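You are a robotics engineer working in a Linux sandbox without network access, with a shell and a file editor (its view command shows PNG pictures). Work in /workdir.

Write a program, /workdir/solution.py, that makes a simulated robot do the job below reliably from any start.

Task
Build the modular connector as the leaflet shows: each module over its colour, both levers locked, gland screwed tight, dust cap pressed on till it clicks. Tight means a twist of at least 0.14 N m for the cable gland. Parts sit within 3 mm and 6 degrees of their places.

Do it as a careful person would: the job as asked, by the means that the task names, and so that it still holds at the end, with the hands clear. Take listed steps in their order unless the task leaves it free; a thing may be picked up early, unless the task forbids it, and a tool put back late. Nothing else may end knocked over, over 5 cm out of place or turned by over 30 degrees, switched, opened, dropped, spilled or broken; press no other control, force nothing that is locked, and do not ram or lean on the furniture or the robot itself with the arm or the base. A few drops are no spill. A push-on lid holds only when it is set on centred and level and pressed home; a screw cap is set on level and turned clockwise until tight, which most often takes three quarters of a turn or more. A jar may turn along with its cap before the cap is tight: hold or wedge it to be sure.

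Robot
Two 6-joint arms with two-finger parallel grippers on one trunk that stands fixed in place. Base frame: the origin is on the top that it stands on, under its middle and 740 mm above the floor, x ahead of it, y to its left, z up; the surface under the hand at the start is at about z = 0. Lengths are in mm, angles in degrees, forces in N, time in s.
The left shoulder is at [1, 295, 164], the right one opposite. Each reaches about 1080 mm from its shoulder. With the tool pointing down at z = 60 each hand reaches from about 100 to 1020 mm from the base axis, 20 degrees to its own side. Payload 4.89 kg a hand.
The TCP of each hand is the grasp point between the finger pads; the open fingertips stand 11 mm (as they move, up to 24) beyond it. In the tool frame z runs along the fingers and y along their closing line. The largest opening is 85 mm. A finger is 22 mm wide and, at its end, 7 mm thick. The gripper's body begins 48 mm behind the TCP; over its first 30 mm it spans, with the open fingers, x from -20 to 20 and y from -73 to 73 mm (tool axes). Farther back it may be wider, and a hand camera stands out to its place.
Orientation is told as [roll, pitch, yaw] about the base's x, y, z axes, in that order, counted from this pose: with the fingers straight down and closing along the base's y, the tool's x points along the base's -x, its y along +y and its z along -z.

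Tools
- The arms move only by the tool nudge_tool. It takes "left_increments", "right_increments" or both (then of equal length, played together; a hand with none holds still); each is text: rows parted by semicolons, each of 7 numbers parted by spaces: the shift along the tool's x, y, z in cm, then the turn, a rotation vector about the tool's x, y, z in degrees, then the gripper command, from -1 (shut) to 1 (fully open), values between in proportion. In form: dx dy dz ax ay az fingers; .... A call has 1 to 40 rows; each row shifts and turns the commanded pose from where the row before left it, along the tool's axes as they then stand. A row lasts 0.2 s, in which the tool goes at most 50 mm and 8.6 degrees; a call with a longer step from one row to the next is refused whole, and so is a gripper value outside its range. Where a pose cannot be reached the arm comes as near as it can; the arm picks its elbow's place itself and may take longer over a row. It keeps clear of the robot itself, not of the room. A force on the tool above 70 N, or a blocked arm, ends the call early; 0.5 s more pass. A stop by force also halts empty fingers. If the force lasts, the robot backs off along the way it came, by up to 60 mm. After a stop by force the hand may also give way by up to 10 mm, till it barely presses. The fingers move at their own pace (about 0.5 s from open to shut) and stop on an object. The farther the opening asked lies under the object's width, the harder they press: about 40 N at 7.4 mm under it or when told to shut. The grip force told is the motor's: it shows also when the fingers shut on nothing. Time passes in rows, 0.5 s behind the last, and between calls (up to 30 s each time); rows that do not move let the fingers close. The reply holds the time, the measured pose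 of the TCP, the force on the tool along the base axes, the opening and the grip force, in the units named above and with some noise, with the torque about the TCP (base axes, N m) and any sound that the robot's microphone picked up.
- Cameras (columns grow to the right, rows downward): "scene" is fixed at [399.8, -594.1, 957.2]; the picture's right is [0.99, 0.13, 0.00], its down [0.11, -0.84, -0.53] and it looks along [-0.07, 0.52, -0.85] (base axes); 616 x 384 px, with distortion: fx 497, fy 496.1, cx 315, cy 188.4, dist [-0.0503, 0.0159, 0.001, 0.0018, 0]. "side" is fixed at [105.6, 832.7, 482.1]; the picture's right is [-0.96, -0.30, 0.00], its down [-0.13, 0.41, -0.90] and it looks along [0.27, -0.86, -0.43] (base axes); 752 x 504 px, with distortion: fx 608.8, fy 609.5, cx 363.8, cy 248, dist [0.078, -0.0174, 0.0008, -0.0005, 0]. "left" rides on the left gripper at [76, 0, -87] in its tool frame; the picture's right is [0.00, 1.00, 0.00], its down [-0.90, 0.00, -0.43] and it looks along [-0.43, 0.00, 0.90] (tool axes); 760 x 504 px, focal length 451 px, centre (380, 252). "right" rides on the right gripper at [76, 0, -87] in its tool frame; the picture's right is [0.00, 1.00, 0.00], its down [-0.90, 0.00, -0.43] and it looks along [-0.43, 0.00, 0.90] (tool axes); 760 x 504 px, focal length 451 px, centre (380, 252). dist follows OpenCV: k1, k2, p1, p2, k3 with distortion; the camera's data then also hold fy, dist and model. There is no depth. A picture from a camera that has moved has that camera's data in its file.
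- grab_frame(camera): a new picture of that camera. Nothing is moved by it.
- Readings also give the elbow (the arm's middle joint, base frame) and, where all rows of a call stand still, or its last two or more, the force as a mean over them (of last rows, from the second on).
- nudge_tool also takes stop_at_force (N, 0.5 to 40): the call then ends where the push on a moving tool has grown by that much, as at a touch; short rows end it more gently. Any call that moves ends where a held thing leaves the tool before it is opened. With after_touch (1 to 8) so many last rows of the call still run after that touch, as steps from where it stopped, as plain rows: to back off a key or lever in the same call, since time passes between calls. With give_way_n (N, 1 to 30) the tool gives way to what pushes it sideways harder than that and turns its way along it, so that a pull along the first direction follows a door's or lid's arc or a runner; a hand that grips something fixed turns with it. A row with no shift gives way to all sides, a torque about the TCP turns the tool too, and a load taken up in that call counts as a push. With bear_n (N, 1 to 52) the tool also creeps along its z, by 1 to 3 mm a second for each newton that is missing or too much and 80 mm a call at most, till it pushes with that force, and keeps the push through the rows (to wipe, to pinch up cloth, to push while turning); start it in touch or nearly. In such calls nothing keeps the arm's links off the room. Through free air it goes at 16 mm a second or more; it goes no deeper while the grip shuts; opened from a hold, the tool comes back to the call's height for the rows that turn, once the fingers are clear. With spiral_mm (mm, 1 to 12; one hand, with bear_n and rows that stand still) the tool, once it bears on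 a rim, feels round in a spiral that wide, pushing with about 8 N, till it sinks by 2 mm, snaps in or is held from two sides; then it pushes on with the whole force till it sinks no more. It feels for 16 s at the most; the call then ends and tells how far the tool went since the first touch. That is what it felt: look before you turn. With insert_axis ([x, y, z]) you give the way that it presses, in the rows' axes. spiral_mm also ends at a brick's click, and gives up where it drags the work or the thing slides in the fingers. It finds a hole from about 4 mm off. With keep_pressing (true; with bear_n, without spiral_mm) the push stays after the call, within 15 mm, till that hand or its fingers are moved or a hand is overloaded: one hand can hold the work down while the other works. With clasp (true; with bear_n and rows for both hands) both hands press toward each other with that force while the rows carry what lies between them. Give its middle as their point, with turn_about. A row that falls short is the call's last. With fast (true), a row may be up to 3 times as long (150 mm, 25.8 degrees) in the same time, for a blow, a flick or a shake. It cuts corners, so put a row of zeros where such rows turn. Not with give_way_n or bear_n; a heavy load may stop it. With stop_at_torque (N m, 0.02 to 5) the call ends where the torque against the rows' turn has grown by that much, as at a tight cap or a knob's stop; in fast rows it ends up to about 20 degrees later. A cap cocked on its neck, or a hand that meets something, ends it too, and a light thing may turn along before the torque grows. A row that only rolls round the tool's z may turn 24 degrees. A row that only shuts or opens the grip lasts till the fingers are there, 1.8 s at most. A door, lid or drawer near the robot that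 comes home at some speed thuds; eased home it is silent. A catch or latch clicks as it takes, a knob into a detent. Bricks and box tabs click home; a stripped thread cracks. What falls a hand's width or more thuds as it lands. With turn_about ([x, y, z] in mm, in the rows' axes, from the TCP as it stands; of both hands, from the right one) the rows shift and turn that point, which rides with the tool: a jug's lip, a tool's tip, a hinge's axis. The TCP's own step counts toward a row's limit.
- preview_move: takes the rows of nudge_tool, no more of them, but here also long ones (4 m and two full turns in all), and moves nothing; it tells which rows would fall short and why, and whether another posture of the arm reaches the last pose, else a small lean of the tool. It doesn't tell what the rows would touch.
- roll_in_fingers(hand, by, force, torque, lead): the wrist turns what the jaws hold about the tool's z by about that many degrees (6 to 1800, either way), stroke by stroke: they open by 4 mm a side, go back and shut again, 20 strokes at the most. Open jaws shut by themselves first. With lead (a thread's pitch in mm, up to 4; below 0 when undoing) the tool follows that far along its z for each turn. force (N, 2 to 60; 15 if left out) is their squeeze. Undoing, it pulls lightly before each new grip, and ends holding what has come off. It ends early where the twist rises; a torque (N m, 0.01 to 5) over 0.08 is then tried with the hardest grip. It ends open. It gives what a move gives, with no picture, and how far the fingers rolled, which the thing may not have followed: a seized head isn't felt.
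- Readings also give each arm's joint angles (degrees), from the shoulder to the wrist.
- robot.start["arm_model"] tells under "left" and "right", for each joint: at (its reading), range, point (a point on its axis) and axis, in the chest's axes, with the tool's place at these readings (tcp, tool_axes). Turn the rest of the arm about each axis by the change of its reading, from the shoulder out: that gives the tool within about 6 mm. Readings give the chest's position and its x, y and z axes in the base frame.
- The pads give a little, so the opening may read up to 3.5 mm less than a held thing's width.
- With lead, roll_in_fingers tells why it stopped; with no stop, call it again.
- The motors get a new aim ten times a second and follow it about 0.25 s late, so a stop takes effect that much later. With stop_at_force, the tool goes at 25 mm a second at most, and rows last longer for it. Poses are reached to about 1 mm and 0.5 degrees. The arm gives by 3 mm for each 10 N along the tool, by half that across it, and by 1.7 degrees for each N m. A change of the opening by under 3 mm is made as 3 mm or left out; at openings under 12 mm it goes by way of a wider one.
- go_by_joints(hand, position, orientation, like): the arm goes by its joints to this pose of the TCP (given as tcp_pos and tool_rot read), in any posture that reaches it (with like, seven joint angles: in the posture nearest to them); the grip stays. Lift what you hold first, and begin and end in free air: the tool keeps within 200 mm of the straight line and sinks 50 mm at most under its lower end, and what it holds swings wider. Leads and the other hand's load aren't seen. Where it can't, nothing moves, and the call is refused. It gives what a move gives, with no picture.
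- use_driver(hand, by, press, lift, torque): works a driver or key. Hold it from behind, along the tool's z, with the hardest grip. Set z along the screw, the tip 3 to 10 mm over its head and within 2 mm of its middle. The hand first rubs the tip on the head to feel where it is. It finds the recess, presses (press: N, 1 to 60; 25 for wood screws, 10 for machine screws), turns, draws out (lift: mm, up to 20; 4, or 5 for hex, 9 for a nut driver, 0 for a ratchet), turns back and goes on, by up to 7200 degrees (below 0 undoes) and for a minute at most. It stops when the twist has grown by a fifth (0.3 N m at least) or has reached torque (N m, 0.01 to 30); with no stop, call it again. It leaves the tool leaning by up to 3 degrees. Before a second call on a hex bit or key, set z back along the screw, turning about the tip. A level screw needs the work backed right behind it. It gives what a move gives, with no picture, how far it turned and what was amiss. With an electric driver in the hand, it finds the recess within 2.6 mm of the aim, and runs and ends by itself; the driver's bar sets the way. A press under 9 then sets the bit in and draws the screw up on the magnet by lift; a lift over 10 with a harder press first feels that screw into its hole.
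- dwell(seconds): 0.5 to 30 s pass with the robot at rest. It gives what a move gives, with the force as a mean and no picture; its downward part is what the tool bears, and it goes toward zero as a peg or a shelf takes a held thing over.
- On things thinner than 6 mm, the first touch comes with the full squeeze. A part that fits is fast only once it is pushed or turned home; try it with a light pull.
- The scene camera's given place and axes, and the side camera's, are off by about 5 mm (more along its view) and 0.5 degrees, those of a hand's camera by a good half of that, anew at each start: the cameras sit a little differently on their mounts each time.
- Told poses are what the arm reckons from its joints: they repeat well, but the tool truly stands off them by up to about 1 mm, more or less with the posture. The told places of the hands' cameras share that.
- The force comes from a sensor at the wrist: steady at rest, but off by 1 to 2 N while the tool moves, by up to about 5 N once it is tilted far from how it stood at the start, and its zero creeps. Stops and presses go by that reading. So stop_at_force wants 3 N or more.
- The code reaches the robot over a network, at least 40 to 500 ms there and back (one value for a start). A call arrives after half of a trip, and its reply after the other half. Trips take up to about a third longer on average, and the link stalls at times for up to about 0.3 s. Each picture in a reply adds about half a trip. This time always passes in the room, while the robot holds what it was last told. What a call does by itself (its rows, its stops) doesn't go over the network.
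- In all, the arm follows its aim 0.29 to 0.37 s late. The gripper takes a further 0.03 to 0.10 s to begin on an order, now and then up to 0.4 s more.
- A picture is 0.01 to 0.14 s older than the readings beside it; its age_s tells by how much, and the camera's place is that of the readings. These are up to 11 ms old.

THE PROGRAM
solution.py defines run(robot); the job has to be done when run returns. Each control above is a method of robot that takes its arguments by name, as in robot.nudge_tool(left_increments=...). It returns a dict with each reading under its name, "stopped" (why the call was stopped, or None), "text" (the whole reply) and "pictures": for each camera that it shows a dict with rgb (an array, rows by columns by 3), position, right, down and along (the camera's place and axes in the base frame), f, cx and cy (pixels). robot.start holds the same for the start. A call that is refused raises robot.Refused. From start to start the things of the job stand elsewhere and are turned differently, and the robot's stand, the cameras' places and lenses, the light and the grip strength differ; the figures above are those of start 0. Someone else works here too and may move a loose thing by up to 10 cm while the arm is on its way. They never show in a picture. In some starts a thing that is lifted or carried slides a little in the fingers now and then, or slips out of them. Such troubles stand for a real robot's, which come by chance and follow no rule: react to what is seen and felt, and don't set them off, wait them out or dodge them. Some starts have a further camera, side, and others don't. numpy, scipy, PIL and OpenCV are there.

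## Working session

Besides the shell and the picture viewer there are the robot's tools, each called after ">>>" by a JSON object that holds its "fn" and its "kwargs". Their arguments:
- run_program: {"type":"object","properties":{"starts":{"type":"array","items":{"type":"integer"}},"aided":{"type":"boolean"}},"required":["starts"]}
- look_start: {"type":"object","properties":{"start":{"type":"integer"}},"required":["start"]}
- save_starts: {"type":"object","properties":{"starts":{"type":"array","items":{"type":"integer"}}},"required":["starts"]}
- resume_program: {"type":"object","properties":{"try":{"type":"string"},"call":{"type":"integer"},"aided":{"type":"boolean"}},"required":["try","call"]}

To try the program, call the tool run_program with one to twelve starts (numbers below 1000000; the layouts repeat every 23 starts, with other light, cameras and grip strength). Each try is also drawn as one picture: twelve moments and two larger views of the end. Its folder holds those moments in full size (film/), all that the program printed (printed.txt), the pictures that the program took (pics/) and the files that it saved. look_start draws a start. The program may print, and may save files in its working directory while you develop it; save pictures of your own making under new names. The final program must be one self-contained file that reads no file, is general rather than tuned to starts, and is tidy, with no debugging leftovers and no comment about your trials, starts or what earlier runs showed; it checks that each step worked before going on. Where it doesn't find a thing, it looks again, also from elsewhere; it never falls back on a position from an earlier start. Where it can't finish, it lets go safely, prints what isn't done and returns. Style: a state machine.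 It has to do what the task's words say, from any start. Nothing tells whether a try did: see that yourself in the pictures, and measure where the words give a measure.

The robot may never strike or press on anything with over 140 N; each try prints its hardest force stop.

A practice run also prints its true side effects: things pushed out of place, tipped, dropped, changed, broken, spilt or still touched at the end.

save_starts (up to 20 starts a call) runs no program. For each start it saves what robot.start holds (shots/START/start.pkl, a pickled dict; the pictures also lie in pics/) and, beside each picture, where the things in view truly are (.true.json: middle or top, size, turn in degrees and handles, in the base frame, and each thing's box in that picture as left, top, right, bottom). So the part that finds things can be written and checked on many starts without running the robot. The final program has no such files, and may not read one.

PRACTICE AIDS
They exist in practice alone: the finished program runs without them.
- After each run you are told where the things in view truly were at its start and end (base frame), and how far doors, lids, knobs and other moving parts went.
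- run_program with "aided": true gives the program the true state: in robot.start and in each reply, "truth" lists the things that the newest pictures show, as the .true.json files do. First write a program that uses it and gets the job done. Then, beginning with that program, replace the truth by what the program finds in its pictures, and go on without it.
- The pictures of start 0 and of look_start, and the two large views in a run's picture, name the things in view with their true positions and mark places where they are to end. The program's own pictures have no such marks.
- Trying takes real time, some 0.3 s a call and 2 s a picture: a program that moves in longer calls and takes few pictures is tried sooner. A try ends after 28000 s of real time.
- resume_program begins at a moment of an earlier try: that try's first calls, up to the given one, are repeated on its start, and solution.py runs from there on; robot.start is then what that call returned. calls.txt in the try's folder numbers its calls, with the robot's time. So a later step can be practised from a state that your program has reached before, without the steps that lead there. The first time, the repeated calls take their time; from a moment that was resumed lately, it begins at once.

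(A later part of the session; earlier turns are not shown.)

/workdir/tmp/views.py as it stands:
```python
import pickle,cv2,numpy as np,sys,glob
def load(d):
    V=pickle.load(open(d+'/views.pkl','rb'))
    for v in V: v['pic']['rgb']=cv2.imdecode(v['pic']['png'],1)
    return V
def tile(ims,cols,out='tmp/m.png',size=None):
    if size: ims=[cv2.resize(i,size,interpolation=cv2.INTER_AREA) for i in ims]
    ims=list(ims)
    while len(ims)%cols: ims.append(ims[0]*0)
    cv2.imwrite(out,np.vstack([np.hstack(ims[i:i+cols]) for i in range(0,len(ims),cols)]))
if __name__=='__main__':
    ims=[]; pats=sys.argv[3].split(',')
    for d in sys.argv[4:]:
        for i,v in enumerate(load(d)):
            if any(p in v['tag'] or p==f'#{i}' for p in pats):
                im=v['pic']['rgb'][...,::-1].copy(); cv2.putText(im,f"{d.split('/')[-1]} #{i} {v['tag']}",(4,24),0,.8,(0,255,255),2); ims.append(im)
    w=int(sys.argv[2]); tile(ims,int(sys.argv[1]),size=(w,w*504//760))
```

>>> {"fn": "run_program", "kwargs": {"starts": [24,27,29,30,32,37,40,41,43,44], "aided": true}}

```text
start 24: the program ran to its end; ended at 108 s after 115 calls; force stops 0; side effects: none; picture: runs/023_start24/film.png
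truly, at the start (base frame, mm): base housing middle [254.0, -72.0, 17.0], turned -76.0 degrees; module frame middle [228.0, 260.0, 13.0], turned -105.0 degrees; guide pin middle [375.0, -60.0, 29.0], turned -90.0 degrees; guide bush middle [375.0, -100.0, 25.0], turned -90.0 degrees; power module middle [408.0, -172.0, 18.0], turned -62.0 degrees; pin module middle [164.0, -135.0, 18.0], turned -107.0 degrees; air module middle [370.0, -346.0, 18.0], turned -98.0 degrees; signal module middle [237.0, -258.0, 18.0], turned -100.0 degrees; control module middle [401.0, -250.0, 18.0], turned -81.0 degrees; earth module middle [273.0, -195.0, 18.0], turned -61.0 degrees; profile gasket middle [333.0, 107.0, 11.0], turned 0.0 degrees; connector hood middle [391.0, 249.0, 29.0], turned -104.0 degrees; cable gland middle [227.0, 380.0, 23.0], turned -121.0 degrees; dust cap middle [428.0, -47.0, 7.0], turned -63.0 degrees; parts carton middle [695.0, -420.0, 75.0], turned -92.0 degrees; leaflet middle [633.0, 17.0, 133.0], turned -76.0 degrees
truly, at the end (base frame, mm): base housing middle [254.0, -72.0, 17.0], turned -76.0 degrees; module frame middle [228.0, 260.0, 13.0], turned -105.0 degrees; guide pin middle [375.0, -60.0, 29.0], turned -90.0 degrees; guide bush middle [375.0, -100.0, 25.0], turned -90.0 degrees; power module middle [408.0, -172.0, 18.0], turned -62.0 degrees; pin module middle [164.0, -135.0, 18.0], turned -107.0 degrees; air module middle [370.0, -346.0, 18.0], turned -98.0 degrees; signal module middle [237.0, -258.0, 18.0], turned -100.0 degrees; control module middle [401.0, -250.0, 18.0], turned -81.0 degrees; earth module middle [273.0, -195.0, 18.0], turned -61.0 degrees; profile gasket middle [333.0, 107.0, 11.0], turned 0.0 degrees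; connector hood middle [391.0, 249.0, 29.0], turned -104.0 degrees; cable gland middle [170.0, 308.0, 23.0], turned -122.0 degrees; dust cap middle [428.0, -47.0, 7.0], turned -63.0 degrees; right locking lever middle [275.0, -155.0, 16.0], turned to -0.0 degrees (shut 0.0, open 52.0); left locking lever middle [232.0, 11.0, 16.0], turned to -0.0 degrees (shut 0.0, open 52.0)
truly, parts that move: right locking lever turns from 0 (shut) to 52 (open) degrees: -0 at the start, -0 to -0 on the way, -0 at the end; left locking lever turns from 0 (shut) to 52 (open) degrees: -0 at the start, -0 to -0 on the way, -0 at the end

start 27: the program ran to its end; ended at 106 s after 115 calls; force stops 0; side effects: none; picture: runs/023_start27/film.png
truly, at the start (base frame, mm): base housing middle [248.0, -97.0, 17.0], turned -115.0 degrees; module frame middle [170.0, 220.0, 13.0], turned -91.0 degrees; guide pin middle [375.0, -60.0, 29.0], turned -90.0 degrees; guide bush middle [375.0, -100.0, 25.0], turned -90.0 degrees; power module middle [433.0, -137.0, 18.0], turned -60.0 degrees; pin module middle [377.0, -158.0, 18.0], turned -90.0 degrees; air module middle [380.0, -219.0, 18.0], turned -77.0 degrees; signal module middle [316.0, -302.0, 18.0], turned -105.0 degrees; control module middle [437.0, -183.0, 18.0], turned -86.0 degrees; earth module middle [235.0, -295.0, 18.0], turned -116.0 degrees; profile gasket middle [233.0, 44.0, 11.0], turned 7.0 degrees; connector hood middle [399.0, 284.0, 29.0], turned -64.0 degrees; cable gland middle [299.0, 396.0, 23.0], turned -56.0 degrees; dust cap middle [350.0, 42.0, 7.0], turned -107.0 degrees; parts carton middle [695.0, -420.0, 75.0], turned -92.0 degrees; leaflet middle [650.0, -29.0,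 133.0], turned -106.0 degrees
truly, at the end (base frame, mm): base housing middle [248.0, -97.0, 17.0], turned -115.0 degrees; module frame middle [170.0, 220.0, 13.0], turned -91.0 degrees; guide pin middle [375.0, -60.0, 29.0], turned -90.0 degrees; guide bush middle [375.0, -100.0, 25.0], turned -90.0 degrees; power module middle [433.0, -137.0, 18.0], turned -60.0 degrees; pin module middle [377.0, -158.0, 18.0], turned -90.0 degrees; air module middle [380.0, -219.0, 18.0], turned -77.0 degrees; signal module middle [316.0, -302.0, 18.0], turned -105.0 degrees; control module middle [437.0, -183.0, 18.0], turned -86.0 degrees; earth module middle [235.0, -295.0, 18.0], turned -116.0 degrees; profile gasket middle [233.0, 44.0, 11.0], turned 7.0 degrees; connector hood middle [399.0, 284.0, 29.0], turned -64.0 degrees; cable gland middle [299.0, 396.0, 23.0], turned -56.0 degrees; dust cap middle [350.0, 42.0, 7.0], turned -107.0 degrees; right locking lever middle [211.0, -174.0, 16.0], turned to -0.0 degrees (shut 0.0, open 52.0); left locking lever middle [284.0, -20.0, 16.0], turned to -0.0 degrees (shut 0.0, open 52.0)
truly, parts that move: right locking lever turns from 0 (shut) to 52 (open) degrees: -0 at the start, -0 to -0 on the way, -0 at the end; left locking lever turns from 0 (shut) to 52 (open) degrees: -0 at the start, -0 to -0 on the way, -0 at the end

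start 29: the program ran to its end; ended at 145 s after 115 calls; force stops 0; side effects: none; picture: runs/023_start29/film.png
truly, at the start (base frame, mm): base housing middle [235.0, -98.0, 17.0], turned -81.0 degrees; module frame middle [247.0, 265.0, 13.0], turned -88.0 degrees; guide pin middle [375.0, -60.0, 29.0], turned -90.0 degrees; guide bush middle [375.0, -100.0, 25.0], turned -90.0 degrees; power module middle [317.0, -167.0, 18.0], turned -115.0 degrees; pin module middle [317.0, -221.0, 18.0], turned -96.0 degrees; air module middle [358.0, -357.0, 18.0], turned -121.0 degrees; signal module middle [339.0, -299.0, 18.0], turned -60.0 degrees; control module middle [446.0, -243.0, 18.0], turned -68.0 degrees; earth module middle [393.0, -163.0, 18.0], turned -90.0 degrees; profile gasket middle [165.0, 55.0, 11.0], turned 22.0 degrees; connector hood middle [440.0, 273.0, 29.0], turned -124.0 degrees; cable gland middle [260.0, 405.0, 23.0], turned -103.0 degrees; dust cap middle [294.0, 68.0, 7.0], turned -129.0 degrees; parts carton middle [695.0, -420.0, 75.0], turned -92.0 degrees; leaflet middle [664.0, -23.0, 133.0], turned -94.0 degrees
truly, at the end (base frame, mm): base housing middle [235.0, -98.0, 17.0], turned -81.0 degrees; module frame middle [247.0, 265.0, 13.0], turned -88.0 degrees; guide pin middle [375.0, -60.0, 29.0], turned -90.0 degrees; guide bush middle [375.0, -100.0, 25.0], turned -90.0 degrees; power module middle [317.0, -167.0, 18.0], turned -115.0 degrees; pin module middle [317.0, -221.0, 18.0], turned -96.0 degrees; air module middle [358.0, -357.0, 18.0], turned -121.0 degrees; signal module middle [339.0, -299.0, 18.0], turned -60.0 degrees; control module middle [446.0, -243.0, 18.0], turned -68.0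 degrees; earth module middle [393.0, -163.0, 18.0], turned -90.0 degrees; profile gasket middle [165.0, 55.0, 11.0], turned 22.0 degrees; connector hood middle [440.0, 273.0, 29.0], turned -124.0 degrees; cable gland middle [260.0, 405.0, 23.0], turned -103.0 degrees; dust cap middle [294.0, 68.0, 7.0], turned -129.0 degrees; right locking lever middle [249.0, -182.0, 16.0], turned to -0.0 degrees (shut 0.0, open 52.0); left locking lever middle [221.0, -14.0, 16.0], turned to -0.0 degrees (shut 0.0, open 52.0)
truly, parts that move: right locking lever turns from 0 (shut) to 52 (open) degrees: -0 at the start, -0 to -0 on the way, -0 at the end; left locking lever turns from 0 (shut) to 52 (open) degrees: -0 at the start, -0 to -0 on the way, -0 at the end

start 30: the program ran to its end; ended at 108 s after 115 calls; force stops 0; side effects: none; picture: runs/023_start30/film.png
truly, at the start (base frame, mm): base housing middle [257.0, -60.0, 17.0], turned -95.0 degrees; module frame middle [165.0, 157.0, 13.0], turned -83.0 degrees; guide pin middle [375.0, -60.0, 29.0], turned -90.0 degrees; guide bush middle [375.0, -100.0, 25.0], turned -90.0 degrees; power module middle [418.0, -179.0, 18.0], turned -130.0 degrees; pin module middle [290.0, -218.0, 18.0], turned -116.0 degrees; air module middle [236.0, -337.0, 18.0], turned -122.0 degrees; signal module middle [185.0, -208.0, 18.0], turned -58.0 degrees; control module middle [479.0, -168.0, 18.0], turned -68.0 degrees; earth module middle [384.0, -243.0, 18.0], turned -84.0 degrees; profile gasket middle [365.0, 104.0, 11.0], turned 11.0 degrees; connector hood middle [451.0, 250.0, 29.0], turned -78.0 degrees; cable gland middle [240.0, 374.0, 23.0], turned -66.0 degrees; dust cap middle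 [436.0, -97.0, 7.0], turned -108.0 degrees; parts carton middle [695.0, -420.0, 75.0], turned -92.0 degrees; leaflet middle [618.0, -25.0, 133.0], turned -90.0 degrees
truly, at the end (base frame, mm): base housing middle [257.0, -60.0, 17.0], turned -95.0 degrees; module frame middle [165.0, 157.0, 13.0], turned -83.0 degrees; guide pin middle [375.0, -60.0, 29.0], turned -90.0 degrees; guide bush middle [375.0, -100.0, 25.0], turned -90.0 degrees; power module middle [418.0, -179.0, 18.0], turned -130.0 degrees; pin module middle [290.0, -218.0, 18.0], turned -116.0 degrees; air module middle [236.0, -337.0, 18.0], turned -122.0 degrees; signal module middle [185.0, -208.0, 18.0], turned -58.0 degrees; control module middle [479.0, -168.0, 18.0], turned -68.0 degrees; earth module middle [384.0, -243.0, 18.0], turned -84.0 degrees; profile gasket middle [365.0, 104.0, 11.0], turned 11.0 degrees; connector hood middle [451.0, 250.0, 29.0], turned -78.0 degrees; cable gland middle [240.0, 374.0, 23.0], turned -66.0 degrees; dust cap middle [436.0, -97.0, 7.0], turned -108.0 degrees; right locking lever middle [249.0, -145.0, 16.0], turned to -0.0 degrees (shut 0.0, open 52.0); left locking lever middle [264.0, 25.0, 16.0], turned to -0.0 degrees (shut 0.0, open 52.0)
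truly, parts that move: right locking lever turns from 0 (shut) to 52 (open) degrees: -0 at the start, -0 to -0 on the way, -0 at the end; left locking lever turns from 0 (shut) to 52 (open) degrees: -0 at the start, -0 to -0 on the way, -0 at the end

start 32: the program ran to its end; ended at 124 s after 115 calls; force stops 0; side effects: none; picture: runs/023_start32/film.png
truly, at the start (base frame, mm): base housing middle [277.0, -90.0, 17.0], turned -80.0 degrees; module frame middle [170.0, 260.0, 13.0], turned -84.0 degrees; guide pin middle [375.0, -60.0, 29.0], turned -90.0 degrees; guide bush middle [375.0, -100.0, 25.0], turned -90.0 degrees; power module middle [463.0, -113.0, 18.0], turned -115.0 degrees; pin module middle [176.0, -115.0, 18.0], turned -61.0 degrees; air module middle [276.0, -215.0, 18.0], turned -105.0 degrees; signal module middle [177.0, -202.0, 18.0], turned -97.0 degrees; control module middle [468.0, -190.0, 18.0], turned -73.0 degrees; earth module middle [183.0, -255.0, 18.0], turned -100.0 degrees; profile gasket middle [314.0, 96.0, 11.0], turned 13.0 degrees; connector hood middle [425.0, 269.0, 29.0], turned -69.0 degrees; cable gland middle [287.0, 337.0, 23.0], turned -59.0 degrees; dust cap middle [440.0, -16.0, 7.0], turned -114.0 degrees; leaflet middle [655.0, -25.0, 133.0], turned -85.0 degrees; parts carton middle [695.0, -420.0, 75.0], turned -92.0 degrees
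truly, at the end (base frame, mm): base housing middle [277.0, -90.0, 17.0], turned -80.0 degrees; module frame middle [170.0, 260.0, 13.0], turned -84.0 degrees; guide pin middle [375.0, -60.0, 29.0], turned -90.0 degrees; guide bush middle [375.0, -100.0, 25.0], turned -90.0 degrees; power module middle [463.0, -113.0, 18.0], turned -115.0 degrees; pin module middle [176.0, -115.0, 18.0], turned -61.0 degrees; air module middle [276.0, -215.0, 18.0], turned -105.0 degrees; signal module middle [177.0, -202.0, 18.0], turned -97.0 degrees; control module middle [468.0, -190.0, 18.0], turned -73.0 degrees; earth module middle [183.0, -255.0, 18.0], turned -100.0 degrees; profile gasket middle [314.0, 96.0, 11.0], turned 13.0 degrees; connector hood middle [425.0, 269.0, 29.0], turned -69.0 degrees; cable gland middle [287.0, 337.0, 23.0], turned -59.0 degrees; dust cap middle [440.0, -16.0, 7.0], turned -114.0 degrees; right locking lever middle [291.0, -175.0, 16.0], turned to -0.0 degrees (shut 0.0, open 52.0); left locking lever middle [262.0, -6.0, 16.0], turned to -0.0 degrees (shut 0.0, open 52.0)
truly, parts that move: right locking lever turns from 0 (shut) to 52 (open) degrees: -0 at the start, -0 to -0 on the way, -0 at the end; left locking lever turns from 0 (shut) to 52 (open) degrees: -0 at the start, -0 to -0 on the way, -0 at the end

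start 37: the program ran to its end; ended at 115 s after 115 calls; force stops 0; side effects: none; picture: runs/023_start37/film.png
truly, at the start (base frame, mm): base housing middle [247.0, -42.0, 17.0], turned -108.0 degrees; module frame middle [219.0, 299.0, 13.0], turned -84.0 degrees; guide pin middle [375.0, -60.0, 29.0], turned -90.0 degrees; guide bush middle [375.0, -100.0, 25.0], turned -90.0 degrees; power module middle [391.0, -217.0, 18.0], turned -109.0 degrees; pin module middle [278.0, -181.0, 18.0], turned -70.0 degrees; air module middle [470.0, -216.0, 18.0], turned -54.0 degrees; signal module middle [226.0, -297.0, 18.0], turned -117.0 degrees; control module middle [245.0, -244.0, 18.0], turned -54.0 degrees; earth module middle [301.0, -292.0, 18.0], turned -124.0 degrees; profile gasket middle [238.0, 133.0, 11.0], turned 21.0 degrees; connector hood middle [430.0, 269.0, 29.0], turned -91.0 degrees; cable gland middle [378.0, 388.0, 23.0], turned -115.0 degrees; dust cap middle [327.0, 10.0, 7.0], turned -105.0 degrees; leaflet middle [664.0, 18.0, 133.0], turned -99.0 degrees; parts carton middle [695.0, -420.0, 75.0], turned -92.0 degrees
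truly, at the end (base frame, mm): base housing middle [247.0, -42.0, 17.0], turned -108.0 degrees; module frame middle [219.0, 299.0, 13.0], turned -84.0 degrees; guide pin middle [375.0, -60.0, 29.0], turned -90.0 degrees; guide bush middle [375.0, -100.0, 25.0], turned -90.0 degrees; power module middle [391.0, -217.0, 18.0], turned -109.0 degrees; pin module middle [278.0, -181.0, 18.0], turned -70.0 degrees; air module middle [470.0, -216.0, 18.0], turned -54.0 degrees; signal module middle [226.0, -297.0, 18.0], turned -117.0 degrees; control module middle [245.0, -244.0, 18.0], turned -54.0 degrees; earth module middle [301.0, -292.0, 18.0], turned -124.0 degrees; profile gasket middle [238.0, 133.0, 11.0], turned 21.0 degrees; connector hood middle [430.0, 269.0, 29.0], turned -91.0 degrees; cable gland middle [378.0, 388.0, 23.0], turned -115.0 degrees; dust cap middle [327.0, 10.0, 7.0], turned -105.0 degrees; right locking lever middle [220.0, -123.0, 16.0], turned to -0.0 degrees (shut 0.0, open 52.0); left locking lever middle [274.0, 39.0, 16.0], turned to -0.0 degrees (shut 0.0, open 52.0)
truly, parts that move: right locking lever turns from 0 (shut) to 52 (open) degrees: -0 at the start, -0 to -0 on the way, -0 at the end; left locking lever turns from 0 (shut) to 52 (open) degrees: -0 at the start, -0 to -0 on the way, -0 at the end

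start 40: the program ran to its end; ended at 138 s after 115 calls; force stops 0; side effects: none; picture: runs/023_start40/film.png
truly, at the start (base frame, mm): base housing middle [248.0, -60.0, 17.0], turned -120.0 degrees; module frame middle [177.0, 290.0, 13.0], turned -76.0 degrees; guide pin middle [375.0, -60.0, 29.0], turned -90.0 degrees; guide bush middle [375.0, -100.0, 25.0], turned -90.0 degrees; power module middle [361.0, -184.0, 18.0], turned -94.0 degrees; pin module middle [255.0, -193.0, 18.0], turned -101.0 degrees; air module middle [424.0, -306.0, 18.0], turned -60.0 degrees; signal module middle [365.0, -304.0, 18.0], turned -104.0 degrees; control module middle [438.0, -231.0, 18.0], turned -123.0 degrees; earth module middle [368.0, -260.0, 18.0], turned -90.0 degrees; profile gasket middle [208.0, 146.0, 11.0], turned 32.0 degrees; connector hood middle [425.0, 263.0, 29.0], turned -74.0 degrees; cable gland middle [380.0, 406.0, 23.0], turned -75.0 degrees; dust cap middle [370.0, 25.0, 7.0], turned -78.0 degrees; leaflet middle [636.0, 47.0, 133.0], turned -74.0 degrees; parts carton middle [695.0, -420.0, 75.0], turned -92.0 degrees
truly, at the end (base frame, mm): base housing middle [248.0, -60.0, 17.0], turned -120.0 degrees; module frame middle [177.0, 290.0, 13.0], turned -76.0 degrees; guide pin middle [375.0, -60.0, 29.0], turned -90.0 degrees; guide bush middle [375.0, -100.0, 25.0], turned -90.0 degrees; power module middle [361.0, -184.0, 18.0], turned -94.0 degrees; pin module middle [255.0, -193.0, 18.0], turned -101.0 degrees; air module middle [424.0, -306.0, 18.0], turned -60.0 degrees; signal module middle [365.0, -304.0, 18.0], turned -104.0 degrees; control module middle [438.0, -231.0, 18.0], turned -123.0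 degrees; earth module middle [368.0, -260.0, 18.0], turned -90.0 degrees; profile gasket middle [208.0, 146.0, 11.0], turned 32.0 degrees; connector hood middle [425.0, 263.0, 29.0], turned -74.0 degrees; cable gland middle [380.0, 406.0, 23.0], turned -75.0 degrees; dust cap middle [370.0, 25.0, 7.0], turned -78.0 degrees; right locking lever middle [205.0, -134.0, 16.0], turned to -0.0 degrees (shut 0.0, open 52.0); left locking lever middle [291.0, 14.0, 16.0], turned to -0.0 degrees (shut 0.0, open 52.0)
truly, parts that move: right locking lever turns from 0 (shut) to 52 (open) degrees: -0 at the start, -0 to -0 on the way, -0 at the end; left locking lever turns from 0 (shut) to 52 (open) degrees: -0 at the start, -0 to -0 on the way, -0 at the end

start 41: the program ran to its end; ended at 109 s after 115 calls; force stops 0; side effects: none; picture: runs/023_start41/film.png
truly, at the start (base frame, mm): base housing middle [245.0, -83.0, 17.0], turned -72.0 degrees; module frame middle [283.0, 269.0, 13.0], turned -81.0 degrees; guide pin middle [375.0, -60.0, 29.0], turned -90.0 degrees; guide bush middle [375.0, -100.0, 25.0], turned -90.0 degrees; power module middle [436.0, -143.0, 18.0], turned -84.0 degrees; pin module middle [379.0, -188.0, 18.0], turned -110.0 degrees; air module middle [484.0, -209.0, 18.0], turned -89.0 degrees; signal module middle [229.0, -353.0, 18.0], turned -76.0 degrees; control module middle [419.0, -286.0, 18.0], turned -83.0 degrees; earth module middle [190.0, -244.0, 18.0], turned -112.0 degrees; profile gasket middle [233.0, 107.0, 11.0], turned 20.0 degrees; connector hood middle [382.0, 239.0, 29.0], turned -77.0 degrees; cable gland middle [394.0, 402.0, 23.0], turned -90.0 degrees; dust cap middle [427.0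, -72.0, 7.0], turned -78.0 degrees; parts carton middle [695.0, -420.0, 75.0], turned -92.0 degrees; leaflet middle [654.0, -20.0, 133.0], turned -101.0 degrees
truly, at the end (base frame, mm): base housing middle [245.0, -83.0, 17.0], turned -72.0 degrees; module frame middle [283.0, 269.0, 13.0], turned -81.0 degrees; guide pin middle [375.0, -60.0, 29.0], turned -90.0 degrees; guide bush middle [375.0, -100.0, 25.0], turned -90.0 degrees; power module middle [436.0, -143.0, 18.0], turned -84.0 degrees; pin module middle [379.0, -188.0, 18.0], turned -110.0 degrees; air module middle [484.0, -209.0, 18.0], turned -89.0 degrees; signal module middle [229.0, -353.0, 18.0], turned -76.0 degrees; control module middle [419.0, -286.0, 18.0], turned -83.0 degrees; earth module middle [190.0, -244.0, 18.0], turned -112.0 degrees; profile gasket middle [233.0, 107.0, 11.0], turned 20.0 degrees; connector hood middle [382.0, 239.0, 29.0], turned -77.0 degrees; cable gland middle [394.0, 402.0, 23.0], turned -90.0 degrees; dust cap middle [427.0, -72.0, 7.0], turned -78.0 degrees; right locking lever middle [271.0, -164.0, 16.0], turned to -0.0 degrees (shut 0.0, open 52.0); left locking lever middle [219.0, -2.0, 16.0], turned to -0.0 degrees (shut 0.0, open 52.0)
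truly, parts that move: right locking lever turns from 0 (shut) to 52 (open) degrees: -0 at the start, -0 to -0 on the way, -0 at the end; left locking lever turns from 0 (shut) to 52 (open) degrees: -0 at the start, -0 to -0 on the way, -0 at the end

start 43: the program ran to its end; ended at 129 s after 115 calls; force stops 0; side effects: none; picture: runs/023_start43/film.png
truly, at the start (base frame, mm): base housing middle [290.0, -68.0, 17.0], turned -74.0 degrees; module frame middle [203.0, 265.0, 13.0], turned -62.0 degrees; guide pin middle [375.0, -60.0, 29.0], turned -90.0 degrees; guide bush middle [375.0, -100.0, 25.0], turned -90.0 degrees; power module middle [428.0, -130.0, 18.0], turned -116.0 degrees; pin module middle [290.0, -187.0, 18.0], turned -104.0 degrees; air module middle [478.0, -201.0, 18.0], turned -94.0 degrees; signal module middle [316.0, -309.0, 18.0], turned -78.0 degrees; control module middle [357.0, -220.0, 18.0], turned -61.0 degrees; earth module middle [353.0, -271.0, 18.0], turned -94.0 degrees; profile gasket middle [264.0, 85.0, 11.0], turned 20.0 degrees; connector hood middle [414.0, 256.0, 29.0], turned -106.0 degrees; cable gland middle [410.0, 372.0, 23.0], turned -118.0 degrees; dust cap middle [390.0, 55.0, 7.0], turned -93.0 degrees; parts carton middle [695.0, -420.0, 75.0], turned -92.0 degrees; leaflet middle [658.0, -22.0, 133.0], turned -84.0 degrees
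truly, at the end (base frame, mm): base housing middle [290.0, -68.0, 17.0], turned -74.0 degrees; module frame middle [203.0, 265.0, 13.0], turned -62.0 degrees; guide pin middle [375.0, -60.0, 29.0], turned -90.0 degrees; guide bush middle [375.0, -100.0, 25.0], turned -90.0 degrees; power module middle [428.0, -130.0, 18.0], turned -116.0 degrees; pin module middle [290.0, -187.0, 18.0], turned -104.0 degrees; air module middle [478.0, -201.0, 18.0], turned -94.0 degrees; signal module middle [316.0, -309.0, 18.0], turned -78.0 degrees; control module middle [357.0, -220.0, 18.0], turned -61.0 degrees; earth module middle [353.0, -271.0, 18.0], turned -94.0 degrees; profile gasket middle [264.0, 85.0, 11.0], turned 20.0 degrees; connector hood middle [414.0, 256.0, 29.0], turned -106.0 degrees; cable gland middle [410.0, 372.0, 23.0], turned -118.0 degrees; dust cap middle [390.0, 55.0, 7.0], turned -93.0 degrees; right locking lever middle [313.0, -150.0, 16.0], turned to -0.0 degrees (shut 0.0, open 52.0); left locking lever middle [267.0, 14.0, 16.0], turned to -0.0 degrees (shut 0.0, open 52.0)
truly, parts that move: right locking lever turns from 0 (shut) to 52 (open) degrees: -0 at the start, -0 to -0 on the way, -0 at the end; left locking lever turns from 0 (shut) to 52 (open) degrees: -0 at the start, -0 to -0 on the way, -0 at the end

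start 44: the program ran to its end; ended at 135 s after 115 calls; force stops 0; side effects: none; picture: runs/023_start44/film.png
truly, at the start (base frame, mm): base housing middle [282.0, -77.0, 17.0], turned -77.0 degrees; module frame middle [247.0, 300.0, 13.0], turned -94.0 degrees; guide pin middle [375.0, -60.0, 29.0], turned -90.0 degrees; guide bush middle [375.0, -100.0, 25.0], turned -90.0 degrees; power module middle [462.0, -92.0, 18.0], turned -90.0 degrees; pin module middle [184.0, -133.0, 18.0], turned -62.0 degrees; air module middle [436.0, -294.0, 18.0], turned -70.0 degrees; signal module middle [437.0, -181.0, 18.0], turned -99.0 degrees; control module middle [338.0, -311.0, 18.0], turned -54.0 degrees; earth module middle [363.0, -181.0, 18.0], turned -118.0 degrees; profile gasket middle [392.0, 114.0, 11.0], turned 36.0 degrees; connector hood middle [420.0, 272.0, 29.0], turned -76.0 degrees; cable gland middle [309.0, 263.0, 23.0], turned -95.0 degrees; dust cap middle [281.0, 116.0, 7.0], turned -60.0 degrees; leaflet middle [653.0, -8.0, 133.0], turned -90.0 degrees; gasket rest middle [392.0, 114.0, 4.0], turned 36.0 degrees
truly, at the end (base frame, mm): base housing middle [282.0, -77.0, 17.0], turned -77.0 degrees; module frame middle [247.0, 300.0, 13.0], turned -94.0 degrees; guide pin middle [375.0, -60.0, 29.0], turned -90.0 degrees; guide bush middle [375.0, -100.0, 25.0], turned -90.0 degrees; power module middle [462.0, -92.0, 18.0], turned -90.0 degrees; pin module middle [184.0, -133.0, 18.0], turned -62.0 degrees; air module middle [436.0, -294.0, 18.0], turned -70.0 degrees; signal module middle [437.0, -181.0, 18.0], turned -99.0 degrees; control module middle [338.0, -311.0, 18.0], turned -54.0 degrees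; earth module middle [363.0, -181.0, 18.0], turned -118.0 degrees; profile gasket middle [392.0, 114.0, 11.0], turned 36.0 degrees; connector hood middle [420.0, 272.0, 29.0], turned -76.0 degrees; cable gland middle [309.0, 263.0, 23.0], turned -95.0 degrees; dust cap middle [281.0, 116.0, 7.0], turned -60.0 degrees; right locking lever middle [302.0, -160.0, 16.0], turned to -0.0 degrees (shut 0.0, open 52.0); left locking lever middle [263.0, 6.0, 16.0], turned to -0.0 degrees (shut 0.0, open 52.0)
truly, parts that move: right locking lever turns from 0 (shut) to 52 (open) degrees: -0 at the start, -0 to -0 on the way, -0 at the end; left locking lever turns from 0 (shut) to 52 (open) degrees: -0 at the start, -0 to -0 on the way, -0 at the end
```

```bash
cd /workdir; for d in runs/023*; do echo $d; cat $d/log.txt | grep -v -E "\[\(0, [0-9.]+, 3\)\]|None False|^\[" | cut -c1-200; tail -5 $d/printed.txt; done; python3 tmp/views.py 5 304 '#1,#2,#5' runs/023*
```

```text
runs/023_start24
runs/023_start27
runs/023_start29
runs/023_start30
runs/023_start32
runs/023_start37
runs/023_start40
runs/023_start41
runs/023_start43
runs/023_start44
```

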